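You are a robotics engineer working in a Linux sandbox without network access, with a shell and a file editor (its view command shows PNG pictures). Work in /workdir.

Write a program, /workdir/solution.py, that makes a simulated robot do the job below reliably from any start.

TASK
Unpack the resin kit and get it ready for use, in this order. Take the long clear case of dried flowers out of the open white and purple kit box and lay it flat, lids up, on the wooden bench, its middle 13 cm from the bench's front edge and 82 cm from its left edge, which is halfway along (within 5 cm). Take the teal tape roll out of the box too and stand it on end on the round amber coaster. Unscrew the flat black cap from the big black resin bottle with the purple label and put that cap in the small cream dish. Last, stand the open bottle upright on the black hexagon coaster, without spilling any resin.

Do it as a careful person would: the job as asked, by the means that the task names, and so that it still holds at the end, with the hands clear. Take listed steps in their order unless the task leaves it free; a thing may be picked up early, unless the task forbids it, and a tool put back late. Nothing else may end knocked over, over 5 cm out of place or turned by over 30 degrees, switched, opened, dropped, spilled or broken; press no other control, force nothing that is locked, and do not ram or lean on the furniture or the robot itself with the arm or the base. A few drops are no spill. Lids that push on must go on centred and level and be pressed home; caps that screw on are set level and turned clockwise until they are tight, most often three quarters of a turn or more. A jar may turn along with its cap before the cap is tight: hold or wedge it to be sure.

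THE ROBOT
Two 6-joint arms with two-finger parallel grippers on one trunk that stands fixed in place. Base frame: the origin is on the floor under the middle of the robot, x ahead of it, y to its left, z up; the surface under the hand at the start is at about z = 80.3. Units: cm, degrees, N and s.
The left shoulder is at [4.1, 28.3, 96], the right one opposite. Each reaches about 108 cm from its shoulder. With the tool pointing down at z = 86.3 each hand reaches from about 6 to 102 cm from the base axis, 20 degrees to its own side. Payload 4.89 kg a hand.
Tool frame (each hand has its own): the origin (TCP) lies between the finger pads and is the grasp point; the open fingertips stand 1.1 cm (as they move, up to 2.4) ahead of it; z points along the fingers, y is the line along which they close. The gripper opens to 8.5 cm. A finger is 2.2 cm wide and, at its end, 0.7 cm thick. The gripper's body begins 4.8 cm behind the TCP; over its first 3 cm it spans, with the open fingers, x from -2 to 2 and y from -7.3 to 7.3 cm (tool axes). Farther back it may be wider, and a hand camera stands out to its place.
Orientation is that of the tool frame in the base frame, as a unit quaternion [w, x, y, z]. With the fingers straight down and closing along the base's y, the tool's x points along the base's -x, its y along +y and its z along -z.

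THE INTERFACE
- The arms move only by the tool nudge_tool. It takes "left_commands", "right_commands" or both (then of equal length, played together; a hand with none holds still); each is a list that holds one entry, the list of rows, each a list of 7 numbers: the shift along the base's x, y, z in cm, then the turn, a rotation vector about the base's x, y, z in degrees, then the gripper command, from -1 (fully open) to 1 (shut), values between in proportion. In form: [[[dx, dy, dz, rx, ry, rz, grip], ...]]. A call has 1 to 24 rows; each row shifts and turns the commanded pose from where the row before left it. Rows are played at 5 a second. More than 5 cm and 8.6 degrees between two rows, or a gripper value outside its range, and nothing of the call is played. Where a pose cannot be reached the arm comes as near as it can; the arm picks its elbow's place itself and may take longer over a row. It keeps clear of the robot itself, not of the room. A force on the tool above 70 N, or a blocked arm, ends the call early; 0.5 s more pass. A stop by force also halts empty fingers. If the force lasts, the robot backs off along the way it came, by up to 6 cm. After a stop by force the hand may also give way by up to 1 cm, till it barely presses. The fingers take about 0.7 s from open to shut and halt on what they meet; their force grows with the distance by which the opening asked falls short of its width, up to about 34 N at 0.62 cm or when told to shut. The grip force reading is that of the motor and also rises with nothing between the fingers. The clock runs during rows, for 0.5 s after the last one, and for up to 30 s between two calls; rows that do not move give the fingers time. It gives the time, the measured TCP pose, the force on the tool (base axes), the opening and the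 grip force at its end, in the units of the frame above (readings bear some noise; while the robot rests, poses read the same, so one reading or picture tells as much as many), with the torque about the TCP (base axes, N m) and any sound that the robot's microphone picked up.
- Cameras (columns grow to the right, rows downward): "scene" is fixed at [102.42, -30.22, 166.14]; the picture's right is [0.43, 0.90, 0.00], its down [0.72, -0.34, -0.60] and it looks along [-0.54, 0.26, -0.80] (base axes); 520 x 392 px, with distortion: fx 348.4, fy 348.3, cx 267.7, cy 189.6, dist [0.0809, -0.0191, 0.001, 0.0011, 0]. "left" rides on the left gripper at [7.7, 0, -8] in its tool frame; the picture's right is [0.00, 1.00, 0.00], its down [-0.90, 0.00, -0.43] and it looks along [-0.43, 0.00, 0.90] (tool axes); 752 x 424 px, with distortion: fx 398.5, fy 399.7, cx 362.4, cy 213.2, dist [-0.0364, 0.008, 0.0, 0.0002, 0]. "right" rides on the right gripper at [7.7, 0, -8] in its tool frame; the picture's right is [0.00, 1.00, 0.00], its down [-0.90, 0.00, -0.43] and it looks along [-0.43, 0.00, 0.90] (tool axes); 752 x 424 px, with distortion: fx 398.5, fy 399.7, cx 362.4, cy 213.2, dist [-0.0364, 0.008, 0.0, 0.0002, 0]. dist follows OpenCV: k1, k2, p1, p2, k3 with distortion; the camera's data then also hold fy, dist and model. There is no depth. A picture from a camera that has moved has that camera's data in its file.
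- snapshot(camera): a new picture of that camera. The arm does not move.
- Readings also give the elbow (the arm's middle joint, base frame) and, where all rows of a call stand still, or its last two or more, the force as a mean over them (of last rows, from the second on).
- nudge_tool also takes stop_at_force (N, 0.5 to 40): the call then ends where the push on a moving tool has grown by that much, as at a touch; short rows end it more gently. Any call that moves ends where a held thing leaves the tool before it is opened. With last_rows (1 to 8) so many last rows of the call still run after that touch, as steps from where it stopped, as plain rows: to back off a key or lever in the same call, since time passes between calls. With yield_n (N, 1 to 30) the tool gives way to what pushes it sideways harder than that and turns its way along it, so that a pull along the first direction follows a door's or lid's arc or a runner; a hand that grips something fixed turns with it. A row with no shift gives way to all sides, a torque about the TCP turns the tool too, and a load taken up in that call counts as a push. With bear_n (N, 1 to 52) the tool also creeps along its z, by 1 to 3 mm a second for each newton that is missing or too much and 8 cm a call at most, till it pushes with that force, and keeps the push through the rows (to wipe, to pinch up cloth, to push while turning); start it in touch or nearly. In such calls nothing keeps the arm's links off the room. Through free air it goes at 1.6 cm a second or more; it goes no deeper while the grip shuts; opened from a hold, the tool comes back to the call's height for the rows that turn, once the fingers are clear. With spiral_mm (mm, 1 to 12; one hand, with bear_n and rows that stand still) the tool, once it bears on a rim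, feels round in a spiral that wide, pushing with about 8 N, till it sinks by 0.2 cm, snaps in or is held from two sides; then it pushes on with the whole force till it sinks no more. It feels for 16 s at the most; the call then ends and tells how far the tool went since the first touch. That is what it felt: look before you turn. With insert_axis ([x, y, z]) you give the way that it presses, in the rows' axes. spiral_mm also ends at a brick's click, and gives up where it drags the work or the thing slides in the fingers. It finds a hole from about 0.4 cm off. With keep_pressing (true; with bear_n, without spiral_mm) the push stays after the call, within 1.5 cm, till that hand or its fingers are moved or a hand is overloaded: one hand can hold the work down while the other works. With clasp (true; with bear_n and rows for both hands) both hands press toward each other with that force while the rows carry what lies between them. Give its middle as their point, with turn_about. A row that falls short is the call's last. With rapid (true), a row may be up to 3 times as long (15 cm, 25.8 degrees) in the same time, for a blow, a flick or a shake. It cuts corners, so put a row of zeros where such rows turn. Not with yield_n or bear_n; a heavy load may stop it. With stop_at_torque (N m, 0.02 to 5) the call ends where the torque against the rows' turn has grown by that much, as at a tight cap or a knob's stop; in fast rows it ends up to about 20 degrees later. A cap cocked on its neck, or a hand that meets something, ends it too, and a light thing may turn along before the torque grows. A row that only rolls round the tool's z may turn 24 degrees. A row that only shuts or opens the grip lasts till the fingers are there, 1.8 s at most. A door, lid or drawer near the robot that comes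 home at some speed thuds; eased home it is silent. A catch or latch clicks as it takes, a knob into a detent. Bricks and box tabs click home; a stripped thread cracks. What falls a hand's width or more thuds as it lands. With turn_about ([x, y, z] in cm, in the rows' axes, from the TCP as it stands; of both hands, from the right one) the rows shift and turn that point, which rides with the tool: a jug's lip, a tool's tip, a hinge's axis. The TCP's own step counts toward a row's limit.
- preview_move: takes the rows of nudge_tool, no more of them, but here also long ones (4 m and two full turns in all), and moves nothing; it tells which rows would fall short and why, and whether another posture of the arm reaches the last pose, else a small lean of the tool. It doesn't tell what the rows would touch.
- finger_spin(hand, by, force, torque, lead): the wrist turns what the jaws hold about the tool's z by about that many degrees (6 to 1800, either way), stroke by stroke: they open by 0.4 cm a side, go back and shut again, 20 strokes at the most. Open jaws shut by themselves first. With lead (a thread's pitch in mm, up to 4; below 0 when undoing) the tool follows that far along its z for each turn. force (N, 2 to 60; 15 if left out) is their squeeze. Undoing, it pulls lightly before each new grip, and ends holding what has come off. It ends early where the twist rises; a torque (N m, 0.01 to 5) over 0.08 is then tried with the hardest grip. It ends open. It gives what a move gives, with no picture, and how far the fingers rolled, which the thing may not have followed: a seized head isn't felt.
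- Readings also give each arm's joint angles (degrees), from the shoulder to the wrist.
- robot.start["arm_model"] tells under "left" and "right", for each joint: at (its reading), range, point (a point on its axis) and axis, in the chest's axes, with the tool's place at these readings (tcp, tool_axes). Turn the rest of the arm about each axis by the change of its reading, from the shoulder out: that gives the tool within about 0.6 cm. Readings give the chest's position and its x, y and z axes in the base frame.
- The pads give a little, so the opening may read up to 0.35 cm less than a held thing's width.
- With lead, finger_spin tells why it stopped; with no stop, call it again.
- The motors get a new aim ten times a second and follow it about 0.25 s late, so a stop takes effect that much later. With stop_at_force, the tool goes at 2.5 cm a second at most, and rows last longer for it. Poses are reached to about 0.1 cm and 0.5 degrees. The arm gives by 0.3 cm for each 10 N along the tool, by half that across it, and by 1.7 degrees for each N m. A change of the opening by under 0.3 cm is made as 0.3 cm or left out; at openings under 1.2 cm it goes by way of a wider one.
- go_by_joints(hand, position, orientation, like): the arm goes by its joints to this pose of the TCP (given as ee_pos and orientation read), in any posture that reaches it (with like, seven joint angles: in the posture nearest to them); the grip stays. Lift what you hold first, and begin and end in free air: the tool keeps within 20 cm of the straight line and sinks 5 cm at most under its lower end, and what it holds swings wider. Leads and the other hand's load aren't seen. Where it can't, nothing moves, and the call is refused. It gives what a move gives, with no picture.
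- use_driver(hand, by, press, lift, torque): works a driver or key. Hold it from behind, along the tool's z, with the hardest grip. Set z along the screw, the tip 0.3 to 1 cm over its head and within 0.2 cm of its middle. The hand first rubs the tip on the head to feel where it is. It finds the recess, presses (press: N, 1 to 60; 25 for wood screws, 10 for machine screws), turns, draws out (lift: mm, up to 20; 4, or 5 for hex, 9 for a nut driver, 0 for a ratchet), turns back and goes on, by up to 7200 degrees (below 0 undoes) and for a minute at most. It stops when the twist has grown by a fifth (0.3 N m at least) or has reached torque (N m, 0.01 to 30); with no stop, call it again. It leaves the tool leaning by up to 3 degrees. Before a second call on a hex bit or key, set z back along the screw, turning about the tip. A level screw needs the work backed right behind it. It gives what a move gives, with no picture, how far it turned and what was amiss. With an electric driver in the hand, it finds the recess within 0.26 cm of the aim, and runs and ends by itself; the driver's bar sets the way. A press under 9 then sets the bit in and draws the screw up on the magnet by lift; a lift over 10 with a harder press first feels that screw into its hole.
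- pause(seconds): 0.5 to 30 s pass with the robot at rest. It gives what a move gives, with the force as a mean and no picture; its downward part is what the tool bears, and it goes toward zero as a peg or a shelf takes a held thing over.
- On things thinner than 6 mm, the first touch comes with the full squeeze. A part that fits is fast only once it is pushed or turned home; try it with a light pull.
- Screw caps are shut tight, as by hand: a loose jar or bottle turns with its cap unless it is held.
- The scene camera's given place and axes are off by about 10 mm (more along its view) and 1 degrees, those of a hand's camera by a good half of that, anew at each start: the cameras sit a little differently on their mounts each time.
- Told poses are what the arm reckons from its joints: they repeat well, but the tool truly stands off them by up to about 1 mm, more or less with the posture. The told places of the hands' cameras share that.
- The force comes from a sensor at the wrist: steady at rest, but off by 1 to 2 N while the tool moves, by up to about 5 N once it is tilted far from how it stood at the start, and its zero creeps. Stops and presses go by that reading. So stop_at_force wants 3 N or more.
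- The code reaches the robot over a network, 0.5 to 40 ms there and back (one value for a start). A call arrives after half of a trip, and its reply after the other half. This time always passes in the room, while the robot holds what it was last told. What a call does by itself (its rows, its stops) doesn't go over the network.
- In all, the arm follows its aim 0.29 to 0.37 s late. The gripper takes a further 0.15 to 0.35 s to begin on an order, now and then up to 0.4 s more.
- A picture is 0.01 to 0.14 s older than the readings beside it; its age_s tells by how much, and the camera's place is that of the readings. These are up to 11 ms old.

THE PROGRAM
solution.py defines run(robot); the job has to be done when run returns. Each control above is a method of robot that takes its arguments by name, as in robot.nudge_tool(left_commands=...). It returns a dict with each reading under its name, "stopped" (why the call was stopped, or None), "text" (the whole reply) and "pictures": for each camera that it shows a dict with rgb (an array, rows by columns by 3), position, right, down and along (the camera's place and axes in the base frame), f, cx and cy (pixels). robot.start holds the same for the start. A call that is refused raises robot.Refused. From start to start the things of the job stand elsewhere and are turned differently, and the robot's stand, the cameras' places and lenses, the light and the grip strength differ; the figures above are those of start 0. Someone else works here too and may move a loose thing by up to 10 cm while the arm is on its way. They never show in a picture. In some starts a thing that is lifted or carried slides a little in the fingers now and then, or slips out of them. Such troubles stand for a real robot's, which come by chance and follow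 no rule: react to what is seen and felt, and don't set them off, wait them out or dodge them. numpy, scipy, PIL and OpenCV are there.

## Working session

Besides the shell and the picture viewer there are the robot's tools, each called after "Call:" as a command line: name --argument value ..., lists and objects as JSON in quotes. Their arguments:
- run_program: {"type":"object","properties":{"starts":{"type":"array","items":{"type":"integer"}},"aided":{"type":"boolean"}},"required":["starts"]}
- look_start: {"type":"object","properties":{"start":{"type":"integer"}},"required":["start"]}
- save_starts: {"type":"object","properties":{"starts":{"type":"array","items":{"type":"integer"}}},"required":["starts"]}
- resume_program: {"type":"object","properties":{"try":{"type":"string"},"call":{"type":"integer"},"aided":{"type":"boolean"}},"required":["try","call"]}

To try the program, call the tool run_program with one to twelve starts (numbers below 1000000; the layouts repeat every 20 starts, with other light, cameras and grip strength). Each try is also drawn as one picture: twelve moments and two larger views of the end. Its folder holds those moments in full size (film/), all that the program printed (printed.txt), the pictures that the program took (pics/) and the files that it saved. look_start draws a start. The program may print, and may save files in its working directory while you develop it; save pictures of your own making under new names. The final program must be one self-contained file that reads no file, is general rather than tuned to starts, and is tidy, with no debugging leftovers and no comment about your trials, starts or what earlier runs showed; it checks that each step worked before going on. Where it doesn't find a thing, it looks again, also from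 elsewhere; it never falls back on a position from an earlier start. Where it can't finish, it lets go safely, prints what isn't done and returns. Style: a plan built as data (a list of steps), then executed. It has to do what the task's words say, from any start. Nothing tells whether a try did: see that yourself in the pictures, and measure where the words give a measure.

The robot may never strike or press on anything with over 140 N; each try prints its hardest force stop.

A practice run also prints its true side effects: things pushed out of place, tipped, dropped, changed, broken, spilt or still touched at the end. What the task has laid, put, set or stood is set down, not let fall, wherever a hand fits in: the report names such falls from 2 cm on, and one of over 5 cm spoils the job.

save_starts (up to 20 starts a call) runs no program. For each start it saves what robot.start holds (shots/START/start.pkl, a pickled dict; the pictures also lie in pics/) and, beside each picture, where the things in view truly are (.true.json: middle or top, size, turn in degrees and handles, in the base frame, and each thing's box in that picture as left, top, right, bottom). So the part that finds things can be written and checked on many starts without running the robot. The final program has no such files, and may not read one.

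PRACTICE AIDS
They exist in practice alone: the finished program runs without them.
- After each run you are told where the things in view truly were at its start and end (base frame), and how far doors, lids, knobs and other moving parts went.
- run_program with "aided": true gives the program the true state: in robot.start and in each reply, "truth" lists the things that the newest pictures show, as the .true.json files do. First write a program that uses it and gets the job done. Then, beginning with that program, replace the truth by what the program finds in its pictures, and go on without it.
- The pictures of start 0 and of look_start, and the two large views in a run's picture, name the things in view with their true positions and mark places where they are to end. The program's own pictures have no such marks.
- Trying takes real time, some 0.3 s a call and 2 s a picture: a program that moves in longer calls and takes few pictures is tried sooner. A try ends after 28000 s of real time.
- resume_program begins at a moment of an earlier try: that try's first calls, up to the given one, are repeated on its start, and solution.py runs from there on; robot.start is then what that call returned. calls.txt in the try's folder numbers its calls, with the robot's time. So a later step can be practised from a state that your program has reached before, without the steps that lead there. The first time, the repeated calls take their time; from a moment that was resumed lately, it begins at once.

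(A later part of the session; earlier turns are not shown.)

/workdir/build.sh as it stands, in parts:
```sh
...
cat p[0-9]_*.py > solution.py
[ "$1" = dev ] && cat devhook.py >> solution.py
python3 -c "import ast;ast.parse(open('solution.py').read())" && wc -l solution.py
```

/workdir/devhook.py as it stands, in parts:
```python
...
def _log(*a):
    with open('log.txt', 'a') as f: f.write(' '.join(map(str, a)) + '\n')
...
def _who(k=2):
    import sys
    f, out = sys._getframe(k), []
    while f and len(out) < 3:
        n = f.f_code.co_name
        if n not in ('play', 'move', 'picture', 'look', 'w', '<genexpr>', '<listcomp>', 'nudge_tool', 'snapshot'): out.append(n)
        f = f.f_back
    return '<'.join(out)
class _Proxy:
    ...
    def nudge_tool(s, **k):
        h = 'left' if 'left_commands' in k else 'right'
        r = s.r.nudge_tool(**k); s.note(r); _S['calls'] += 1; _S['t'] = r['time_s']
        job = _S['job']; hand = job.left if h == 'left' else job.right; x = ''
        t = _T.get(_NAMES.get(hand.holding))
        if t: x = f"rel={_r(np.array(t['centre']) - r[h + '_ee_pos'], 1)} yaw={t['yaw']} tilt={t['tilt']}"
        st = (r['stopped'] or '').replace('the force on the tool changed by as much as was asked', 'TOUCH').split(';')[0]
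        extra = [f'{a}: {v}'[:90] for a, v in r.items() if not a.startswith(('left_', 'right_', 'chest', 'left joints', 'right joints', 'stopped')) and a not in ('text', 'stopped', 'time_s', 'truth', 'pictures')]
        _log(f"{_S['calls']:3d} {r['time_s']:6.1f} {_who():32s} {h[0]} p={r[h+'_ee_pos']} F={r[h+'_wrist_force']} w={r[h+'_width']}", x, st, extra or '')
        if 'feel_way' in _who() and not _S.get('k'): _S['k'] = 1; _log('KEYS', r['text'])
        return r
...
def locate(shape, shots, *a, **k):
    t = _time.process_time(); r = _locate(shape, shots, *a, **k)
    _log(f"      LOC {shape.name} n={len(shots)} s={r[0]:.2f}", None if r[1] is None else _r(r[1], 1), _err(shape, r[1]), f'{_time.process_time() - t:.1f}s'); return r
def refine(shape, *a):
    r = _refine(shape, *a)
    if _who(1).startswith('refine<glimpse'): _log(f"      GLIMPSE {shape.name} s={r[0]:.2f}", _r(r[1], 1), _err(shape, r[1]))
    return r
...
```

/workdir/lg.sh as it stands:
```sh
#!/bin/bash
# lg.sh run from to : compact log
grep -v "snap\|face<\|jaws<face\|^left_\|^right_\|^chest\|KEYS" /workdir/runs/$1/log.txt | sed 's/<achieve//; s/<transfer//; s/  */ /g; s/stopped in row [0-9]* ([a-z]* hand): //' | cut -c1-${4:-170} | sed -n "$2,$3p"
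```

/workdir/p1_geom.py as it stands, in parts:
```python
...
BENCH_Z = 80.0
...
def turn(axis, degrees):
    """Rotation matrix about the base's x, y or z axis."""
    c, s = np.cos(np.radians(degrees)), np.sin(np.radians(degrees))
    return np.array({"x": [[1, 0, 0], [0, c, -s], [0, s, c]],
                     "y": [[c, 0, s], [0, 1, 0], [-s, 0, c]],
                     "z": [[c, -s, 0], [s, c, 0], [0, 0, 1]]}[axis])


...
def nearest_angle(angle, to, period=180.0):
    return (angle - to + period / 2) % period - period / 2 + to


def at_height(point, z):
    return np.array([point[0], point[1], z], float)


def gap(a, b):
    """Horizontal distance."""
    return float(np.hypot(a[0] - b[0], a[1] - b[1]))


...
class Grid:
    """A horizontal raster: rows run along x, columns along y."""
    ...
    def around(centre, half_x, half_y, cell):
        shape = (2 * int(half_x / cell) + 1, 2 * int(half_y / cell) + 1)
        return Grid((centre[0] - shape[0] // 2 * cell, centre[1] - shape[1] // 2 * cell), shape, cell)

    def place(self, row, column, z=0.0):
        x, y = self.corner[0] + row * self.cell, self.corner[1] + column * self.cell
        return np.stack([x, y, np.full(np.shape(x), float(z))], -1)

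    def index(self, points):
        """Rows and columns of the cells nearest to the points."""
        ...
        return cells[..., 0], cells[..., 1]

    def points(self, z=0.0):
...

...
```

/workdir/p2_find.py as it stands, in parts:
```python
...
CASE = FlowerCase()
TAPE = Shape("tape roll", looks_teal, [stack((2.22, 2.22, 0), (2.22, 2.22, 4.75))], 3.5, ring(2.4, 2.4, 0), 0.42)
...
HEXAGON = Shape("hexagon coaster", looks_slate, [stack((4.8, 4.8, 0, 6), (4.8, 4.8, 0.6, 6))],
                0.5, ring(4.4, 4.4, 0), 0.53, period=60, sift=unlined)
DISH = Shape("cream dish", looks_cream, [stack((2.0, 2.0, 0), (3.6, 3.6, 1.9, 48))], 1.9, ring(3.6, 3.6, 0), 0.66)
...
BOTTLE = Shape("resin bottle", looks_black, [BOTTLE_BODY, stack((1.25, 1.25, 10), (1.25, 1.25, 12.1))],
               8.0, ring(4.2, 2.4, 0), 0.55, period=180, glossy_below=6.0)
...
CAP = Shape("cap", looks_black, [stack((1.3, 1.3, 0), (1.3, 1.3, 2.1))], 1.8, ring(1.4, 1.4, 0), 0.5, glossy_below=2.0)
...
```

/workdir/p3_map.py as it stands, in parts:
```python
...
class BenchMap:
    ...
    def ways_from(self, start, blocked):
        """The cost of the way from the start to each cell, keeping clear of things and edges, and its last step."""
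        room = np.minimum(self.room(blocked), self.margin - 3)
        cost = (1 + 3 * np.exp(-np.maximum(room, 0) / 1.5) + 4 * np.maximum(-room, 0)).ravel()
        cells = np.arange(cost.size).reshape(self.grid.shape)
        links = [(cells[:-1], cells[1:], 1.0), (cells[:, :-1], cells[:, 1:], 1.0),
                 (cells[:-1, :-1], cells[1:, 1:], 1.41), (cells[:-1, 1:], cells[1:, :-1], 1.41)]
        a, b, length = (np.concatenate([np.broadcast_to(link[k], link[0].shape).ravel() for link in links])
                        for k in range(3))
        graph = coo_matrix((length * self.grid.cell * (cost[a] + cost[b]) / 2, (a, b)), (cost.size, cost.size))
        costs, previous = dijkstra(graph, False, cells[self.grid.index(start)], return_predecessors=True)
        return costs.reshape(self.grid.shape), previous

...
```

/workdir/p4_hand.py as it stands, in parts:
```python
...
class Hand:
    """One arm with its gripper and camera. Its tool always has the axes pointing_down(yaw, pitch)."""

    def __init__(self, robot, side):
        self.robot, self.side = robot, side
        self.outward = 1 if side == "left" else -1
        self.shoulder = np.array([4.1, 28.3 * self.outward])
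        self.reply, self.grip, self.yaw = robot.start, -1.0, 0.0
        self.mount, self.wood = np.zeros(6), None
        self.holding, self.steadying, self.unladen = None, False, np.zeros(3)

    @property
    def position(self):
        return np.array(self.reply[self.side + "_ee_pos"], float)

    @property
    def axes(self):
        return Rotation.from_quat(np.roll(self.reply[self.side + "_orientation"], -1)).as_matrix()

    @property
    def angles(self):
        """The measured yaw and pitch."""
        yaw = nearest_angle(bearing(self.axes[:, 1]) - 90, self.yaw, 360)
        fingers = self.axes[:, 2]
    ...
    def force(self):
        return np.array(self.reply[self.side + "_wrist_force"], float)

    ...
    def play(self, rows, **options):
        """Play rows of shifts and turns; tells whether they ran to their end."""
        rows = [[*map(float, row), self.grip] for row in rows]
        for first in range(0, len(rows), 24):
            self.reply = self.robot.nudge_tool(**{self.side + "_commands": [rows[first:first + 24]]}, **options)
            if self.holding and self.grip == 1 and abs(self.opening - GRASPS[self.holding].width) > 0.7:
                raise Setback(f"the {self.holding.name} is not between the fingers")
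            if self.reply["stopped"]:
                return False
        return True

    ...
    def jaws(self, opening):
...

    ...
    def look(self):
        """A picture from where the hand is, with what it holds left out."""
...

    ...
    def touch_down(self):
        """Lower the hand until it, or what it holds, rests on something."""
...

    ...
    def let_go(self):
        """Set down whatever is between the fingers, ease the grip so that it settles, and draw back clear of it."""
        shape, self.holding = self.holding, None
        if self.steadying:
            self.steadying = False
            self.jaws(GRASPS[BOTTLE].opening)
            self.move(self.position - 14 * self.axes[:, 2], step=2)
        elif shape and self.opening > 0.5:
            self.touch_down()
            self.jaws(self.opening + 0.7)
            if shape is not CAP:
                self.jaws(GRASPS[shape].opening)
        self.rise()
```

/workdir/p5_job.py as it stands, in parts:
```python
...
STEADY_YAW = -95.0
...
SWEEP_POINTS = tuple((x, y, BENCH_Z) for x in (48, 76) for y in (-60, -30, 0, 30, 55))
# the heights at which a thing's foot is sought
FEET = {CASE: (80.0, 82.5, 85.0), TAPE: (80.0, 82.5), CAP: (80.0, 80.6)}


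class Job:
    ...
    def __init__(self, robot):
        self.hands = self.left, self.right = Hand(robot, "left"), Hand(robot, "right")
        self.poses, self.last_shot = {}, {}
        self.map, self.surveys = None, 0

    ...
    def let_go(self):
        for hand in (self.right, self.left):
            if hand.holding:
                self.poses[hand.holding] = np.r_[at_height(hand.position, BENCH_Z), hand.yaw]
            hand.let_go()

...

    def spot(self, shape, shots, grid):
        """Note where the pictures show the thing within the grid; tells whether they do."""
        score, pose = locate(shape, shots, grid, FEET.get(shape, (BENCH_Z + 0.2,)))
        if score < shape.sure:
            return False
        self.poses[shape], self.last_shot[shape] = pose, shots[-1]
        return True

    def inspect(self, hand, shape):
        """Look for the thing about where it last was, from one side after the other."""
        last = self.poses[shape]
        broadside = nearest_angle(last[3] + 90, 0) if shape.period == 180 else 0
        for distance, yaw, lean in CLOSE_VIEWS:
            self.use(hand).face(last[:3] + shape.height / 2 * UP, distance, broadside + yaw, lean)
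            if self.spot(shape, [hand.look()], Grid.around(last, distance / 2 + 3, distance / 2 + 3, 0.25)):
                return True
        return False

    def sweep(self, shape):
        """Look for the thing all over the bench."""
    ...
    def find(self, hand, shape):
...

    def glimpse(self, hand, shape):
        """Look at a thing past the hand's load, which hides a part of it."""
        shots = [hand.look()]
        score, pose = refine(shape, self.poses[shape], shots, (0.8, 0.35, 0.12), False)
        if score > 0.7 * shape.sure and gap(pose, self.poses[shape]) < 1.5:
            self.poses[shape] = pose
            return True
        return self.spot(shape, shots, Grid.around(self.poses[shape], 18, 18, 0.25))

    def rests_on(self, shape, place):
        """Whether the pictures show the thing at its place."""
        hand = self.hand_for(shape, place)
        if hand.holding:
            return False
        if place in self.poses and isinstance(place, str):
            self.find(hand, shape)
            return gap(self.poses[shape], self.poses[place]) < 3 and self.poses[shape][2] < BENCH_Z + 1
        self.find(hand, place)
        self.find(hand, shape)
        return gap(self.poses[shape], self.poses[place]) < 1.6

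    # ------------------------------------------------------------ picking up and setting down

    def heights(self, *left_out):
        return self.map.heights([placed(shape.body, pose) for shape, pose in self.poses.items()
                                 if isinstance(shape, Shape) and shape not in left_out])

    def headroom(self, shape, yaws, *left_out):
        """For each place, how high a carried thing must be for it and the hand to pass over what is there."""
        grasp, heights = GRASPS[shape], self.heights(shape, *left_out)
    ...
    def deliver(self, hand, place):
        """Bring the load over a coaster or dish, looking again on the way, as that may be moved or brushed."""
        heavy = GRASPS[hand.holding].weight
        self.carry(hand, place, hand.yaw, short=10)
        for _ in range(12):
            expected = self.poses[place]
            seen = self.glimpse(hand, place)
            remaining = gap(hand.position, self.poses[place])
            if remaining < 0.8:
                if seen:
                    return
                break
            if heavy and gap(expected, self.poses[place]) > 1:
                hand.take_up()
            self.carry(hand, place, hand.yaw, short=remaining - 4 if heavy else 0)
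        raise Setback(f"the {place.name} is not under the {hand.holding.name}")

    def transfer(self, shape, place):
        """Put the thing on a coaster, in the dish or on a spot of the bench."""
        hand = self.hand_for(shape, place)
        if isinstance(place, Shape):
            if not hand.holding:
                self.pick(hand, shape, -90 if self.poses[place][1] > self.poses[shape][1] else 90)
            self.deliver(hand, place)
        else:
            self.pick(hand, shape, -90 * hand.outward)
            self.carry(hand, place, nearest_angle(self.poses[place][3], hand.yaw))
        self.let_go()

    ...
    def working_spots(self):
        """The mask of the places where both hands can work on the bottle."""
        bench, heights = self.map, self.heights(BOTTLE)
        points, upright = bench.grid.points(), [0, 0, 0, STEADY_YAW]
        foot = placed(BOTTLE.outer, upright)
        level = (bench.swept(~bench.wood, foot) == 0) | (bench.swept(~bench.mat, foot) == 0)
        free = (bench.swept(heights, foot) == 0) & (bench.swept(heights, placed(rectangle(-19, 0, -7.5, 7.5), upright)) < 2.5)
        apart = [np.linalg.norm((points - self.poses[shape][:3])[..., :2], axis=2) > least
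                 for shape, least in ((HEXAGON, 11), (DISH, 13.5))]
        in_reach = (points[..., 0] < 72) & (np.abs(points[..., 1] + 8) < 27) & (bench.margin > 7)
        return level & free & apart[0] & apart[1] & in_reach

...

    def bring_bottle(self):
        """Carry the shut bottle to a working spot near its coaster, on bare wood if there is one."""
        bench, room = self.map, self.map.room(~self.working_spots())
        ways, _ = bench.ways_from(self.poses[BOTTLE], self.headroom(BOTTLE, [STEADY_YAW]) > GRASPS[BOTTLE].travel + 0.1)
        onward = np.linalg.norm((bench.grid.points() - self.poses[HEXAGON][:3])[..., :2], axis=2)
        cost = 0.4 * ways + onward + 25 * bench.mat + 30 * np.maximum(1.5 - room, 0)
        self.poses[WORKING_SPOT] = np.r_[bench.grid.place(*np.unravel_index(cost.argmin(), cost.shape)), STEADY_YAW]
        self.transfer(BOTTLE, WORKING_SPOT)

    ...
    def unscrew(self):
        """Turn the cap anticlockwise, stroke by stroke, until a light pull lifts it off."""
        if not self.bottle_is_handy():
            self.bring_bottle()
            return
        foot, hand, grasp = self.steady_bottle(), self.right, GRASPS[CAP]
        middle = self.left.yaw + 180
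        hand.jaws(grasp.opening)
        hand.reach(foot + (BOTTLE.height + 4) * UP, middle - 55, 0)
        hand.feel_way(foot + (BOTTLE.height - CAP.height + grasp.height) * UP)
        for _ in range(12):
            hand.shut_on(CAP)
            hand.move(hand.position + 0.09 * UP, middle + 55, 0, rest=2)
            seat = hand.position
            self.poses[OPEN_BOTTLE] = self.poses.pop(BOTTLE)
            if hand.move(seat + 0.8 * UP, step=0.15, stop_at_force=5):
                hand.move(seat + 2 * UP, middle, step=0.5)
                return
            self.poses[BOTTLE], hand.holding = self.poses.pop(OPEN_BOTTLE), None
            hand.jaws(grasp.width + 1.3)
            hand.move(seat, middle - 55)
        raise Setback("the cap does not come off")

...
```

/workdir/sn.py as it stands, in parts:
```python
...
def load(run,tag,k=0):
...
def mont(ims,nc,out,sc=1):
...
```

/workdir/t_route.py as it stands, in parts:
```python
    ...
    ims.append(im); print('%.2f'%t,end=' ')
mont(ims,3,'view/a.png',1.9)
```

```bash
cd /workdir; python3 - <<'E'
s=open('p4_hand.py').read()
s=s.replace('''    def __init__(self, robot, side):
        self.robot, self.side = robot, side
''','''    def __init__(self, robot, side, readings):
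        self.robot, self.side, self.readings = robot, side, readings
''')
s=s.replace("self.reply, self.grip, self.yaw = robot.start, -1.0, 0.0","self.grip, self.yaw = -1.0, 0.0")
s=s.replace('''        return np.array(self.reply[self.side + "_wrist_force"], float)''','''        return np.array(self.readings.get(self.side + "_mean force", self.readings[self.side + "_wrist_force"]), float)''')
s=s.replace('''            self.reply = self.robot.nudge_tool(**{self.side + "_commands": [rows[first:first + 24]]}, **options)
''','''            reply = self.robot.nudge_tool(**{self.side + "_commands": [rows[first:first + 24]]}, **options)
            self.readings.clear()
            self.readings.update(reply)
''')
s=s.replace('if self.reply["stopped"]','if reply["stopped"]').replace("self.reply[","self.readings[")
s=s.replace('''            self.steadying = False
''','''            self.steadying = False
            self.touch_down()
''').replace("self.jaws(self.opening + 0.7)","self.jaws(self.opening + 0.55)")
open('p4_hand.py','w').write(s)

s=open('p3_map.py').read()
s=s.replace("self.margin - 3)","self.margin - 6)")
open('p3_map.py','w').write(s)

s=open('p5_job.py').read()
s=s.replace('''        self.hands = self.left, self.right = Hand(robot, "left"), Hand(robot, "right")
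''','''        readings = dict(robot.start)
        self.hands = self.left, self.right = Hand(robot, "left", readings), Hand(robot, "right", readings)
''')
s=s.replace('''# the heights at which a thing's foot is sought
FEET = {CASE: (80.0, 82.5, 85.0), TAPE: (80.0, 82.5), CAP: (80.0, 80.6)}
''','''# the heights at which the foot is sought of what may lie in the box
FEET_IN_BOX = {CASE: (80.0, 82.5, 85.0), TAPE: (80.0, 82.5, 85.0)}
''')
s=s.replace('''                self.poses[hand.holding] = np.r_[at_height(hand.position, BENCH_Z), hand.yaw]
''','''                below = self.map.clutter[self.map.grid.index(hand.position)]
                self.poses[hand.holding] = np.r_[at_height(hand.position, BENCH_Z + 0.3 + below / 2), hand.yaw]
''')
old=s[s.index("    def spot(self"):s.index("    def inspect(self")]
new='''    def spot(self, shape, shots, grid):
        """Note where the pictures show the thing within the grid; tells whether they do.

        Less evidence is needed for the place where it is expected.
        """
        last, feet = self.poses.get(shape), (BENCH_Z + 0.3,)
        if last is None or last[2] > BENCH_Z + 1.5 or gap(last, grid.centre) > 1:
            feet = FEET_IN_BOX.get(shape, feet)
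        score, pose = locate(shape, shots, grid, feet)
        seen = score > shape.sure
        if last is not None:
            near_score, near = refine(shape, last, shots, (0.8, 0.35, 0.12), len(feet) > 1)
            if gap(near, last) < 1.5 and near_score > max(0.7 * shape.sure, seen * (score - 0.08)):
                seen, pose = True, (pose if seen and gap(pose, near) < 1 and score > near_score else near)
        if seen:
            self.poses[shape], self.last_shot[shape] = pose, shots[-1]
        return seen

'''
s=s.replace(old,new)
old=s[s.index("    def glimpse(self"):s.index("    def rests_on(self")]
s=s.replace(old,'')
s=s.replace("seen = self.glimpse(hand, place)","seen = self.spot(place, [hand.look()], Grid.around(expected, 18, 18, 0.25))")
old=s[s.index("        if place in self.poses and isinstance(place, str):"):s.index("    # ------------------------------------------------------------ picking up")]
s=s.replace(old,'''        if isinstance(place, Shape):
            self.find(hand, place)
        self.find(hand, shape)
        return gap(self.poses[shape], self.poses[place]) < (1.6 if isinstance(place, Shape) else 3.0)

''')
old=s[s.index("        apart = [np.linalg"):s.index("    def bring_bottle(self")]
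s=s.replace(old,'''        to_coaster, to_dish = ((self.poses[shape][:3] - points) @ turn("z", STEADY_YAW) for shape in (HEXAGON, DISH))
        apart = (np.linalg.norm(to_coaster[..., :2], axis=2) > 11) & ((to_dish[..., 0] > 13) | (np.abs(to_dish[..., 1]) > 18))
        in_reach = (points[..., 0] < 72) & (np.abs(points[..., 1] + 8) < 27) & (bench.margin > 7)
        return level & free & apart & in_reach

    def bottle_is_handy(self, others=(DISH, HEXAGON)):
        for shape in (*others, BOTTLE):
            self.find(self.right, shape)
        bottle = self.poses[BOTTLE]
        return self.working_spots()[self.map.grid.index(bottle)] and abs(nearest_angle(bottle[3] - STEADY_YAW, 0)) < 15

''')
s=s.replace("        if not self.bottle_is_handy():\n","        if not self.bottle_is_handy(others=()):\n")
open('p5_job.py','w').write(s)
s=open('p1_geom.py').read()
s=s.replace('''    def place(self, row, column, z=0.0):''','''    @property
    def centre(self):
        return self.place(self.shape[0] // 2, self.shape[1] // 2)

    def place(self, row, column, z=0.0):''')
open('p1_geom.py','w').write(s)
s=open('devhook.py').read()
s=s.replace("if _who(1).startswith('refine<glimpse'): _log(f\"      GLIMPSE","if _who(1).startswith('refine<spot'): _log(f\"      NEAR")
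s=s.replace('''    if 'feel_way' in _who()''','''    if 0 and 'feel_way' in _who()''')
open('devhook.py','w').write(s)
E
./build.sh dev
cat > sv.py <<'E'
# sv.py run n1,n2,.. ncols scale : montage of saved snaps
import sys,glob,pickle,cv2
from sn import mont
ims=[]
for a in sys.argv[1].split('+'):
    run,ns=a.split(':')
    for n in ns.split(','):
        f=glob.glob(f'/workdir/runs/{run}/snap_{int(n):02d}_*.pkl')[0]
        im=pickle.load(open(f,'rb'))['pic']['rgb'].copy(); cv2.putText(im,f.split('snap_')[1][:-4],(5,20),0,0.7,(255,255,0),2); ims.append(im)
mont(ims,int(sys.argv[2]),'view/a.png',float(sys.argv[3]))
E
grep snap runs/009_start0/log.txt | awk '{printf "%s:%s:%s ", $1,$3,$5}'; ./lg.sh 009_start0 30 47
```

```text
1193 solution.py
3:0:survey 5:1:survey 7:2:survey 9:3:survey 11:4:survey 13:5:survey 16:6:survey 18:7:survey 20:8:survey 22:9:survey 24:10:survey 26:11:survey 28:12:inspect 30:13:pick 33:14:pick 45:15:inspect 48:16:inspect 50:17:inspect 52:18:pick 55:19:pick 61:20:glimpse 64:21:glimpse 71:22:inspect 73:23:inspect 76:24:inspect 78:25:inspect 80:26:inspect 82:27:pick 85:28:pick 112:29:inspect 114:30:inspect 116:31:inspect 118:32:inspect 120:33:inspect 122:34:inspect 126:35:steady_bottle 155:36:glimpse 158:37:glimpse 168:38:inspect 170:39:inspect 172:40:inspect 174:41:inspect 176:42:inspect 178:43:sweep 180:44:sweep 182:45:sweep 184:46:sweep 186:47:sweep 188:48:sweep 192:49:sweep 194:50:sweep 196:51:sweep 198:52:sweep 201:53:inspect 203:54:inspect 205:55:inspect 207:56:inspect 209:57:pick 212:58:pick 218:59:glimpse 221:60:glimpse 224:61:glimpse 227:62:glimpse 234:63:inspect 236:64:inspect 238:65:inspect 240:66:inspect 243:67:inspect 245:68:inspect 248:69:inspect 250:70:inspect  LOC tape roll n=2 s=0.75 [77.0, 5.0, 82.9, 0.0] err=[-0.01, 0.01, 0.1] 0.3s
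 53 106.5 jaws<pick l p=[74.67, 5.86, 96.77] F=[-0.6, 0.2, 0.3] w=7.03 
 54 107.8 reach<pick l p=[77.0, 5.04, 91.13] F=[-0.6, 0.1, 0.2] w=7.03 
 AGREE tape roll s=0.86
 56 110.9 feel_way<pick l p=[76.95, 5.08, 86.48] F=[0.1, 0.2, 0.6] w=7.03 
 57 113.1 jaws<shut_on<pick l p=[76.95, 5.08, 86.49] F=[-0.1, 0.4, 0.7] w=4.51 rel=[0.0, -0.1, -1.3] yaw=-90.0 tilt=0 
 58 115.4 carry<deliver l p=[76.93, 5.05, 94.41] F=[-0.4, 0.3, -0.9] w=4.51 rel=[0.1, -0.0, -1.2] yaw=-90.0 tilt=1 
 59 120.9 carry<deliver l p=[58.27, 16.98, 87.4] F=[-0.2, 0.6, -0.1] w=4.51 rel=[0.0, -0.1, -1.2] yaw=-90.0 tilt=1 
 60 123.9 carry<deliver l p=[45.06, 22.49, 87.45] F=[0.1, 0.2, 0.2] w=4.51 rel=[0.0, -0.1, -1.2] yaw=-90.0 tilt=1 
 GLIMPSE amber coaster s=0.75 [34.8, 22.4, 80.2, 0.0] err=[0.1, 0.1, 0.2]
 62 124.9 carry<deliver l p=[45.06, 22.48, 88.16] F=[-0.2, 0.5, -0.5] w=4.51 rel=[0.0, -0.1, -1.3] yaw=-90.0 tilt=1 
 63 127.3 carry<deliver l p=[34.79, 22.44, 88.21] F=[0.4, -0.1, 0.1] w=4.51 rel=[0.0, -0.0, -1.2] yaw=-90.0 tilt=1 
 GLIMPSE amber coaster s=0.82 [34.7, 22.2, 80.2, 0.0] err=[-0.01, -0.08, 0.2]
 65 131.4 touch_down<let_go<let_go l p=[34.84, 22.42, 84.35] F=[0.1, 0.0, 1.2] w=4.51 TOUCH 
 66 133.1 jaws<let_go<let_go l p=[34.82, 22.42, 84.35] F=[-0.1, 0.1, 0.9] w=5.21 
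 67 134.7 jaws<let_go<let_go l p=[34.82, 22.42, 84.35] F=[-0.2, 0.2, 0.9] w=7.01 
 68 136.6 rise<let_go<let_go l p=[34.75, 22.43, 96.99] F=[-0.5, 0.4, -0.7] w=7.01 
 LOC amber coaster n=1 s=0.70 [34.6, 22.3, 80.2, 0.0] err=[-0.08, -0.01, 0.2] 0.1s
```

```bash
cd /workdir; python3 sv.py 009_start0:31,35,38,39,59,62,63,65,23 3 0.75
```

```text
(no output)
```

View /workdir/view/a.png

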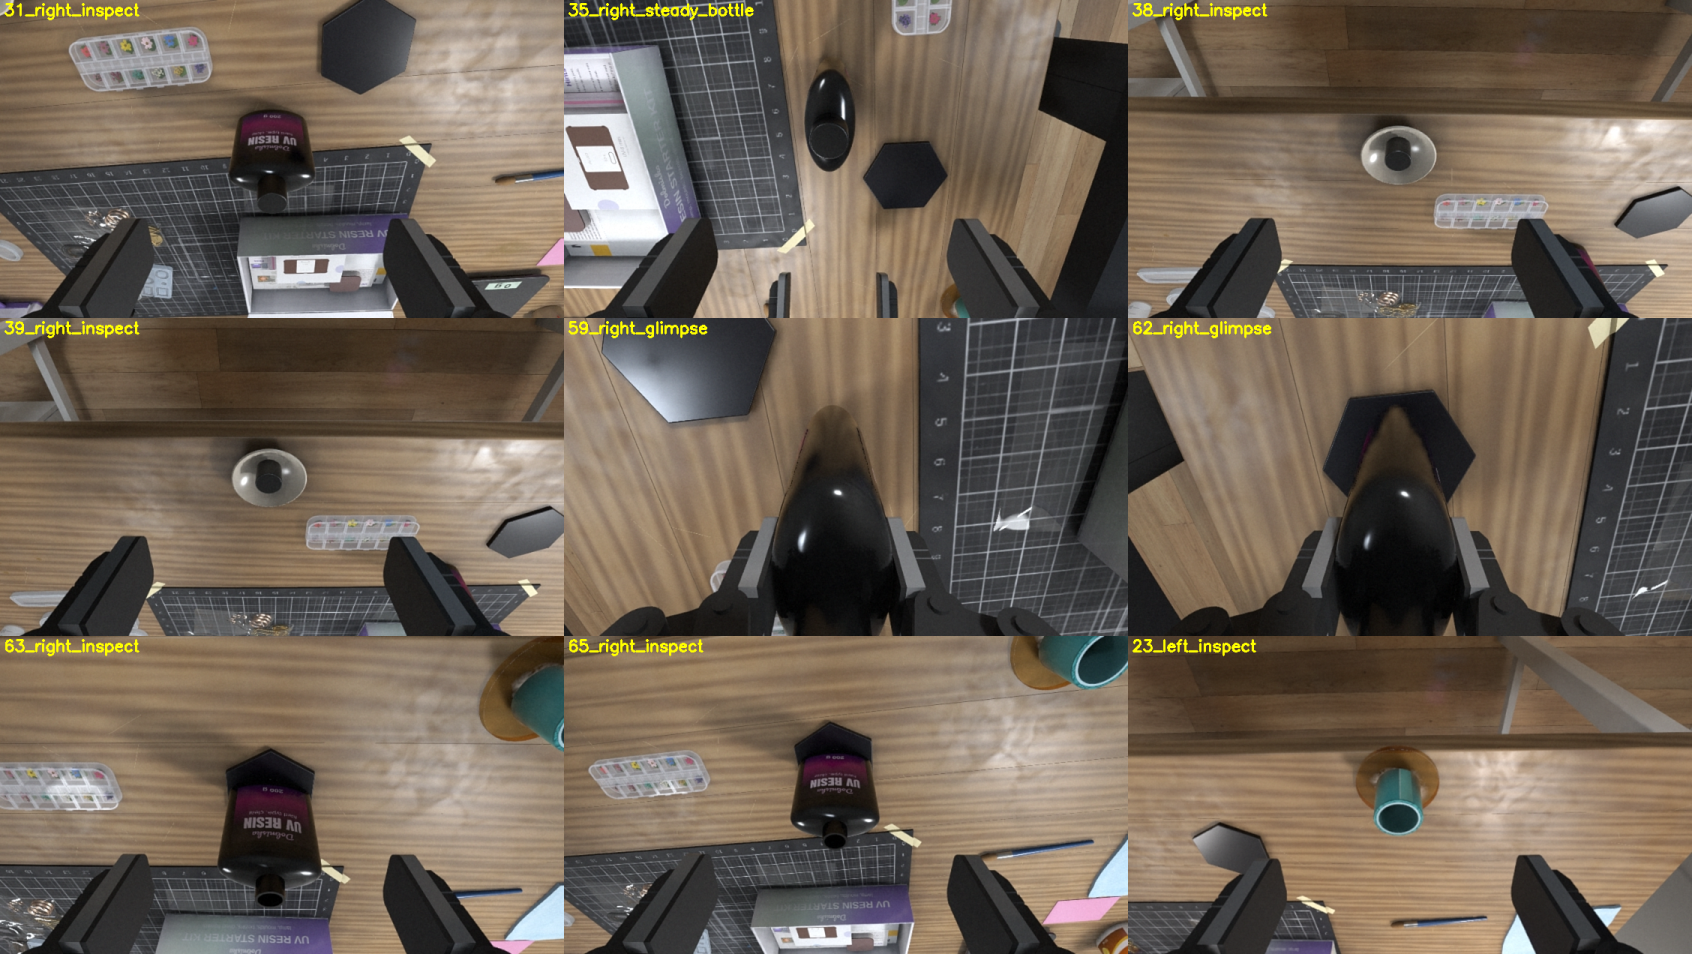

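Call:
run_program --starts '[1,2,7,9,11,12]' --aided true

```text
start 1: the program ran to its end; ended at 396 s after 214 calls; force stops 0; side effects: none; picture: runs/010_start1/film.png
truly, at the start (base frame, cm): dried flower case middle [79.6, -4.7, 85.9], turned -90.0 degrees; craft bench top [48.5, -20.0, 80.0], turned -90.0 degrees; teal tape roll middle [82.0, 5.0, 85.2], turned -90.0 degrees; amber resin coaster middle [52.2, 38.2, 80.3], turned -65.0 degrees; black resin bottle middle [83.2, -32.0, 86.0], turned -105.0 degrees; cream trinket dish middle [48.4, -69.7, 81.0], turned 119.0 degrees; black hexagon coaster middle [59.1, -15.3, 80.5], turned 91.0 degrees; flat black cap middle [83.2, -32.0, 91.4], turned -105.0 degrees; pink blossom lid middle [78.1, 0.6, 86.5], turned to -0.0 degrees (shut 0.0, open 100.0); dried pink blossom middle [78.3, 0.5, 85.7], turned 132.0 degrees; blue blossom lid middle [78.1, -1.5, 86.5], turned to -0.0 degrees (shut 0.0, open 100.0); dried blue blossom middle [78.1, -1.7, 85.7], turned -95.0 degrees; dried leaf middle [78.4, -1.3, 85.5], turned -65.0 degrees; white blossom lid middle [78.1, -3.7, 86.5], turned to -0.0 degrees (shut 0.0, open 100.0); purple sprig lid middle [81.1, 0.6, 86.5], turned to -0.0 degrees (shut 0.0, open 100.0); dried white blossom middle [78.1, -3.8, 85.7], turned 154.0 degrees
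truly, at the end (base frame, cm): dried flower case middle [49.0, -20.3, 80.5], turned -90.0 degrees; craft bench top [48.5, -20.0, 80.0], turned -90.0 degrees; teal tape roll middle [52.3, 38.3, 83.1], turned -90.0 degrees; amber resin coaster middle [52.2, 38.2, 80.3], turned -65.0 degrees; black resin bottle middle [58.9, -15.3, 86.5], turned -95.0 degrees; cream trinket dish middle [48.1, -69.6, 81.0], turned 119.0 degrees; black hexagon coaster middle [59.1, -15.3, 80.5], turned 91.0 degrees; flat black cap middle [48.0, -69.5, 81.5], turned -68.0 degrees; deep paperweight mould middle [66.0, -55.5, 81.0], turned -90.0 degrees; bookmark mould middle [65.5, -66.0, 80.3], turned -86.0 degrees; red blossom lid middle [47.5, -25.6, 81.1], turned to -0.0 degrees (shut 0.0, open 100.0); pink sprig lid middle [50.5, -25.6, 81.1], turned to -0.0 degrees (shut 0.0, open 100.0); dried red blossom middle [47.7, -25.5, 80.3], turned 33.0 degrees
truly, parts that move: pink blossom lid turns from 0 (shut) to 100 (open) degrees: -0 at the start, -0 to -0 on the way, -0 at the end; blue blossom lid turns from 0 (shut) to 100 (open) degrees: -0 at the start, -0 to -0 on the way, -0 at the end; white blossom lid turns from 0 (shut) to 100 (open) degrees: -0 at the start, -0 to -0 on the way, 0 at the end; purple sprig lid turns from 0 (shut) to 100 (open) degrees: -0 at the start, -0 to -0 on the way, -0 at the end; yellow sprig lid turns from 0 (shut) to 100 (open) degrees: -0 at the start, -0 to -0 on the way, -0 at the end; yellow blossom lid turns from 0 (shut) to 100 (open) degrees: -0 at the start, -0 to -0 on the way, 0 at the end; red blossom lid turns from 0 (shut) to 100 (open) degrees: -0 at the start, -0 to -0 on the way, -0 at the end; purple blossom lid turns from 0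 (shut) to 100 (open) degrees: -0 at the start, -0 to -0 on the way, -0 at the end
[396] All done.

start 2: the program ran to its end; ended at 403 s after 216 calls; force stops 0; side effects: none; picture: runs/010_start2/film.png
truly, at the start (base frame, cm): dried flower case middle [74.6, 5.3, 85.9], turned -90.0 degrees; craft bench top [43.5, -10.0, 80.0], turned -90.0 degrees; teal tape roll middle [77.0, 15.0, 85.2], turned -90.0 degrees; amber resin coaster middle [53.5, 37.9, 80.3], turned -6.0 degrees; black resin bottle middle [78.2, -22.0, 86.0], turned -105.0 degrees; cream trinket dish middle [48.9, -56.2, 81.0], turned -66.0 degrees; black hexagon coaster middle [48.7, 11.1, 80.3], turned 94.0 degrees; flat black cap middle [78.2, -22.0, 91.4], turned -105.0 degrees; key ring middle [67.1, -23.0, 81.0], turned 50.0 degrees; key ring middle [66.8, -22.6, 80.8], turned -20.0 degrees; key ring middle [66.4, -22.3, 80.5], turned -90.0 degrees; oblong bezel frame middle [69.5, -22.0, 81.3], turned 150.0 degrees; teardrop bezel frame middle [70.0, -18.8, 80.8], turned -11.0 degrees; oval bezel tray middle [69.9, -19.1, 80.5], turned -8.0 degrees; zip bag middle [70.8, -22.2, 80.9]; large zip bag middle [68.5, -27.7, 80.5]
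truly, at the end (base frame, cm): dried flower case middle [44.0, -10.2, 80.5], turned -90.0 degrees; craft bench top [43.5, -10.0, 80.0], turned -90.0 degrees; teal tape roll middle [53.6, 38.1, 83.1], turned -94.0 degrees; amber resin coaster middle [53.5, 37.9, 80.3], turned -6.0 degrees; black resin bottle middle [48.6, 11.0, 86.3], turned -95.0 degrees; cream trinket dish middle [48.7, -56.2, 81.0], turned -67.0 degrees; black hexagon coaster middle [48.7, 11.1, 80.3], turned 94.0 degrees; flat black cap middle [48.6, -56.2, 81.5], turned -64.0 degrees; bookmark mould middle [60.5, -56.0, 80.3], turned -86.0 degrees; deep paperweight mould middle [61.0, -45.5, 81.0], turned -90.0 degrees; tweezers leaf middle [58.7, -74.8, 80.3], turned to -0.0 degrees (shut 0.0, open 5.0); steel tweezers middle [59.3, -76.0, 80.3], turned -90.0 degrees; square tile mould middle [67.5, -46.0, 80.4], turned -96.0 degrees; round coaster mould middle [69.5, -57.0, 80.5], turned -90.0 degrees; blue wiping cloth middle [69.3, 59.8, 80.3], its own corners [[60.1, 67.7, 80.3], [61.3, 51.1, 80.4], [78.0, 52.1, 80.3], [76.8, 68.8, 80.3]], 100% lying open; wooden stirring stick middle [63.5, -75.0, 80.1], turned -78.0 degrees
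truly, parts that move: pink blossom lid turns from 0 (shut) to 100 (open) degrees: -0 at the start, -0 to -0 on the way, -0 at the end; blue blossom lid turns from 0 (shut) to 100 (open) degrees: -0 at the start, -0 to -0 on the way, -0 at the end; white blossom lid turns from 0 (shut) to 100 (open) degrees: -0 at the start, -0 to -0 on the way, 0 at the end; purple sprig lid turns from 0 (shut) to 100 (open) degrees: -0 at the start, -0 to -0 on the way, -0 at the end; yellow sprig lid turns from 0 (shut) to 100 (open) degrees: -0 at the start, -0 to -0 on the way, -0 at the end; yellow blossom lid turns from 0 (shut) to 100 (open) degrees: -0 at the start, -0 to 0.1 on the way, 0 at the end; purple blossom lid turns from 0 (shut) to 100 (open) degrees: -0 at the start, -0 to -0 on the way, -0 at the end; red blossom lid turns from 0 (shut) to 100 (open) degrees: -0 at the start, -0 to -0 on the way, -0 at the end
[402] All done.

start 7: the program ran to its end; ended at 411 s after 215 calls; force stops 0; side effects: none; picture: runs/010_start7/film.png
truly, at the start (base frame, cm): dried flower case middle [84.6, 5.3, 85.9], turned -90.0 degrees; craft bench top [53.5, -10.0, 80.0], turned -90.0 degrees; teal tape roll middle [87.0, 15.0, 85.2], turned -90.0 degrees; amber resin coaster middle [45.9, 38.2, 80.3], turned -36.0 degrees; black resin bottle middle [88.2, -22.0, 86.0], turned -105.0 degrees; cream trinket dish middle [50.4, -31.1, 81.0], turned -115.0 degrees; black hexagon coaster middle [51.5, 6.7, 80.3], turned -40.0 degrees; flat black cap middle [88.2, -22.0, 91.4], turned -105.0 degrees; key ring middle [77.1, -23.0, 81.0], turned 50.0 degrees; key ring middle [76.8, -22.6, 80.8], turned -20.0 degrees; key ring middle [76.4, -22.3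, 80.5], turned -90.0 degrees; large zip bag middle [78.5, -27.7, 80.5]; deep paperweight mould middle [71.0, -45.5, 81.0], turned -90.0 degrees; pink blossom lid middle [83.1, 10.6, 86.5], turned to -0.0 degrees (shut 0.0, open 100.0); oblong bezel frame middle [79.5, -22.0, 81.3], turned 150.0 degrees; dried pink blossom middle [83.3, 10.5, 85.7], turned 132.0 degrees
truly, at the end (base frame, cm): dried flower case middle [54.1, -10.3, 80.5], turned -90.0 degrees; craft bench top [53.5, -10.0, 80.0], turned -90.0 degrees; teal tape roll middle [46.1, 38.3, 83.1], turned -90.0 degrees; amber resin coaster middle [45.9, 38.2, 80.3], turned -36.0 degrees; black resin bottle middle [51.8, 6.7, 86.3], turned -96.0 degrees; cream trinket dish middle [50.5, -31.2, 81.0], turned -114.0 degrees; black hexagon coaster middle [51.5, 6.7, 80.3], turned -40.0 degrees; flat black cap middle [50.6, -31.4, 81.5], turned -70.0 degrees; bookmark mould middle [70.5, -56.0, 80.3], turned -86.0 degrees
truly, parts that move: pink blossom lid turns from 0 (shut) to 100 (open) degrees: -0 at the start, -0 to -0 on the way, -0 at the end; blue blossom lid turns from 0 (shut) to 100 (open) degrees: -0 at the start, -0 to -0 on the way, -0 at the end; white blossom lid turns from 0 (shut) to 100 (open) degrees: -0 at the start, -0 to -0 on the way, 0 at the end; purple sprig lid turns from 0 (shut) to 100 (open) degrees: -0 at the start, -0 to -0 on the way, -0 at the end; yellow blossom lid turns from 0 (shut) to 100 (open) degrees: -0 at the start, -0 to 0.1 on the way, 0 at the end; yellow sprig lid turns from 0 (shut) to 100 (open) degrees: -0 at the start, -0 to -0 on the way, -0 at the end; purple blossom lid turns from 0 (shut) to 100 (open) degrees: -0 at the start, -0 to -0 on the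 way, -0 at the end; red blossom lid turns from 0 (shut) to 100 (open) degrees: -0 at the start, -0 to -0 on the way, -0 at the end
[411] All done.

start 9: the program ran to its end; ended at 481 s after 252 calls; force stops 0; side effects: none; picture: runs/010_start9/film.png
truly, at the start (base frame, cm): dried flower case middle [74.6, -4.7, 85.9], turned -90.0 degrees; craft bench top [43.5, -20.0, 80.0], turned -90.0 degrees; teal tape roll middle [77.0, 5.0, 85.2], turned -90.0 degrees; amber resin coaster middle [48.3, 2.0, 80.3], turned -82.0 degrees; black resin bottle middle [78.2, -32.0, 86.0], turned -105.0 degrees; cream trinket dish middle [50.7, -35.4, 81.0], turned 71.0 degrees; black hexagon coaster middle [42.2, 11.7, 80.3], turned -1.0 degrees; small powder brush middle [69.6, 28.5, 80.4], turned -85.0 degrees; pink blossom lid middle [73.1, 0.6, 86.5], turned to -0.0 degrees (shut 0.0, open 100.0); dried pink blossom middle [73.3, 0.5, 85.7], turned 132.0 degrees; blue blossom lid middle [73.1, -1.5, 86.5], turned to -0.0 degrees (shut 0.0, open 100.0); purple sprig lid middle [76.1, 0.6, 86.5], turned to -0.0 degrees (shut 0.0, open 100.0); dried purple sprig middle [75.9, 0.5, 85.7], turned 6.0 degrees; dried leaf middle [73.4, -1.3, 85.5], turned -65.0 degrees; dried blue blossom middle [73.1, -1.6, 85.7], turned -95.0 degrees; dried leaf middle [75.9, 0.5, 85.5], turned -21.0 degrees
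truly, at the end (base frame, cm): dried flower case middle [44.1, -20.1, 80.5], turned -90.0 degrees; craft bench top [43.5, -20.0, 80.0], turned -90.0 degrees; teal tape roll middle [48.4, 2.0, 83.1], turned -86.0 degrees; amber resin coaster middle [48.3, 2.0, 80.3], turned -82.0 degrees; black resin bottle middle [42.3, 11.6, 86.3], turned -96.0 degrees; cream trinket dish middle [50.8, -35.4, 81.0], turned 71.0 degrees; black hexagon coaster middle [42.2, 11.7, 80.3], turned -1.0 degrees; deep paperweight mould middle [61.0, -55.5, 81.0], turned -90.0 degrees; flat black cap middle [50.8, -35.4, 81.5], turned -71.0 degrees; bookmark mould middle [60.5, -66.0, 80.3], turned -86.0 degrees; square tile mould middle [67.5, -56.0, 80.4], turned -96.0 degrees; red blossom lid middle [42.6, -25.4, 81.1], turned to -0.0 degrees (shut 0.0, open 100.0); blue wiping cloth middle [69.3, 49.8, 80.3], its own corners [[60.1, 57.7, 80.3], [61.3, 41.1, 80.4], [78.0, 42.1, 80.3], [76.8, 58.8, 80.3]], 100% lying open; pink sprig lid middle [45.6, -25.4, 81.1], turned to -0.0 degrees (shut 0.0, open 100.0); dried red blossom middle [42.8, -25.3, 80.3], turned 34.0 degrees; dried leaf middle [42.8, -25.3, 80.2], turned -42.0 degrees
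truly, parts that move: pink blossom lid turns from 0 (shut) to 100 (open) degrees: -0 at the start, -0 to -0 on the way, -0 at the end; blue blossom lid turns from 0 (shut) to 100 (open) degrees: -0 at the start, -0 to -0 on the way, -0 at the end; purple sprig lid turns from 0 (shut) to 100 (open) degrees: -0 at the start, -0 to -0 on the way, -0 at the end; yellow sprig lid turns from 0 (shut) to 100 (open) degrees: -0 at the start, -0 to -0 on the way, -0 at the end; white blossom lid turns from 0 (shut) to 100 (open) degrees: -0 at the start, -0 to -0 on the way, 0 at the end; red blossom lid turns from 0 (shut) to 100 (open) degrees: -0 at the start, -0 to -0 on the way, -0 at the end; pink sprig lid turns from 0 (shut) to 100 (open) degrees: -0 at the start, -0 to -0 on the way, -0 at the end; purple blossom lid turns from 0 (shut) to 100 (open) degrees: -0 at the start, -0 to -0 on the way, -0 at the end
[124] stand the tape roll on the amber coaster: the tape roll is not between the fingers
[481] All done.

start 11: the program ran to its end; ended at 407 s after 216 calls; force stops 0; side effects: none; picture: runs/010_start11/film.png
truly, at the start (base frame, cm): dried flower case middle [79.6, 5.3, 85.9], turned -90.0 degrees; craft bench top [48.5, -10.0, 80.0], turned -90.0 degrees; teal tape roll middle [82.0, 15.0, 85.2], turned -90.0 degrees; amber resin coaster middle [58.3, 37.7, 80.3], turned 111.0 degrees; black resin bottle middle [83.2, -22.0, 86.0], turned -105.0 degrees; cream trinket dish middle [45.5, -25.5, 81.0], turned -171.0 degrees; black hexagon coaster middle [45.2, 4.4, 80.3], turned 164.0 degrees; gold jump ring middle [70.8, -26.4, 80.4], turned 60.0 degrees; flat black cap middle [83.2, -22.0, 91.4], turned -105.0 degrees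; key ring middle [72.1, -23.0, 81.0], turned 50.0 degrees; key ring middle [71.8, -22.6, 80.8], turned -20.0 degrees; large zip bag middle [73.5, -27.7, 80.5]; key ring middle [71.4, -22.3, 80.5], turned -90.0 degrees; deep paperweight mould middle [66.0, -45.5, 81.0], turned -90.0 degrees; oblong bezel frame middle [74.5, -22.0, 81.3], turned 150.0 degrees; zip bag middle [75.8, -22.3, 80.9]
truly, at the end (base frame, cm): dried flower case middle [48.9, -10.1, 80.5], turned -90.0 degrees; teal tape roll middle [58.5, 37.7, 83.1], turned -90.0 degrees; amber resin coaster middle [58.3, 37.7, 80.3], turned 111.0 degrees; cream trinket dish middle [45.6, -25.7, 81.0], turned -170.0 degrees; bookmark mould middle [65.5, -56.0, 80.3], turned -86.0 degrees; deep paperweight mould middle [66.0, -45.5, 81.0], turned -90.0 degrees; flat black cap middle [45.7, -25.9, 81.5], turned -72.0 degrees; tweezers leaf middle [63.7, -74.8, 80.3], turned to -0.0 degrees (shut 0.0, open 5.0); steel tweezers middle [64.3, -76.0, 80.3], turned -90.0 degrees
truly, parts that move: pink blossom lid turns from 0 (shut) to 100 (open) degrees: -0 at the start, -0 to -0 on the way, -0 at the end; blue blossom lid turns from 0 (shut) to 100 (open) degrees: -0 at the start, -0 to -0 on the way, -0 at the end; white blossom lid turns from 0 (shut) to 100 (open) degrees: -0 at the start, -0 to -0 on the way, 0 at the end; purple sprig lid turns from 0 (shut) to 100 (open) degrees: -0 at the start, -0 to -0 on the way, -0 at the end; tweezers leaf turns from 0 (shut) to 5 (open) degrees: -0 at the start, -0 to -0 on the way, -0 at the end; yellow sprig lid turns from 0 (shut) to 100 (open) degrees: -0 at the start, -0 to -0 on the way, -0 at the end; yellow blossom lid turns from 0 (shut) to 100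 (open) degrees: -0 at the start, -0 to 0.1 on the way, -0 at the end; cream sprig lid turns from 0 (shut) to 100 (open) degrees: -0 at the start, -0 to -0 on the way, 0 at the end
[407] All done.

start 12: the program ran to its end; ended at 484 s after 252 calls; force stops 0; side effects: none; picture: runs/010_start12/film.png
truly, at the start (base frame, cm): dried flower case middle [74.6, 5.3, 85.9], turned -90.0 degrees; teal tape roll middle [77.0, 15.0, 85.2], turned -90.0 degrees; amber resin coaster middle [37.2, 34.8, 80.3], turned -170.0 degrees; black resin bottle middle [78.2, -22.0, 86.0], turned -105.0 degrees; cream trinket dish middle [51.5, -54.9, 81.0], turned -60.0 degrees; black hexagon coaster middle [41.7, 20.2, 80.3], turned -159.0 degrees; flat black cap middle [78.2, -22.0, 91.4], turned -105.0 degrees; key ring middle [67.1, -23.0, 81.0], turned 50.0 degrees; gold jump ring middle [65.8, -26.4, 80.4], turned 60.0 degrees; key ring middle [66.8, -22.6, 80.8], turned -20.0 degrees; oblong bezel frame middle [69.5, -22.0, 81.3], turned 150.0 degrees; key ring middle [66.4, -22.3, 80.5], turned -90.0 degrees; large zip bag middle [68.5, -27.7, 80.5]; zip bag middle [70.8, -22.3, 80.9]; teardrop bezel frame middle [70.0, -18.8, 80.8], turned -11.0 degrees; hexagon bezel frame middle [71.9, -22.8, 80.8], turned 170.0 degrees
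truly, at the end (base frame, cm): dried flower case middle [44.0, -10.1, 80.5], turned -90.0 degrees; teal tape roll middle [37.4, 34.9, 83.1], turned -79.0 degrees; amber resin coaster middle [37.2, 34.8, 80.3], turned -170.0 degrees; black resin bottle middle [41.7, 20.3, 86.3], turned -95.0 degrees; cream trinket dish middle [51.4, -54.9, 81.0], turned -60.0 degrees; black hexagon coaster middle [41.7, 20.2, 80.3], turned -159.0 degrees; flat black cap middle [51.3, -54.9, 81.5], turned -48.0 degrees; bookmark mould middle [60.5, -56.0, 80.3], turned -86.0 degrees; deep paperweight mould middle [61.0, -45.5, 81.0], turned -90.0 degrees; tweezers leaf middle [58.7, -74.8, 80.3], turned to -0.0 degrees (shut 0.0, open 5.0); steel tweezers middle [59.3, -76.0, 80.3], turned -90.0 degrees; square tile mould middle [67.5, -46.0, 80.4], turned -96.0 degrees; round coaster mould middle [69.5, -57.0, 80.5], turned -90.0 degrees; blue wiping cloth middle [69.3, 59.8, 80.3], its own corners [[60.1, 67.7, 80.3], [61.3, 51.1, 80.4], [78.0, 52.1, 80.3], [76.8, 68.7, 80.3]], 100% lying open; small powder brush middle [63.3, 38.5, 80.4], turned -85.0 degrees; wooden stirring stick middle [63.5, -75.0, 80.1], turned -78.0 degrees
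truly, parts that move: pink blossom lid turns from 0 (shut) to 100 (open) degrees: -0 at the start, -0 to -0 on the way, -0 at the end; blue blossom lid turns from 0 (shut) to 100 (open) degrees: -0 at the start, -0 to -0 on the way, -0 at the end; purple sprig lid turns from 0 (shut) to 100 (open) degrees: -0 at the start, -0 to -0 on the way, -0 at the end; white blossom lid turns from 0 (shut) to 100 (open) degrees: -0 at the start, -0 to -0 on the way, 0 at the end; yellow sprig lid turns from 0 (shut) to 100 (open) degrees: -0 at the start, -0 to -0 on the way, -0 at the end; yellow blossom lid turns from 0 (shut) to 100 (open) degrees: -0 at the start, -0 to -0 on the way, 0 at the end; purple blossom lid turns from 0 (shut) to 100 (open) degrees: -0 at the start, -0 to -0 on the way, -0 at the end; red blossom lid turns from 0 (shut) to 100 (open) degrees: -0 at the start, -0 to -0 on the way, -0 at the end
[127] stand the tape roll on the amber coaster: the tape roll is not between the fingers
[353] put the cap in the cream dish: the cap is not between the fingers
[484] All done.
```

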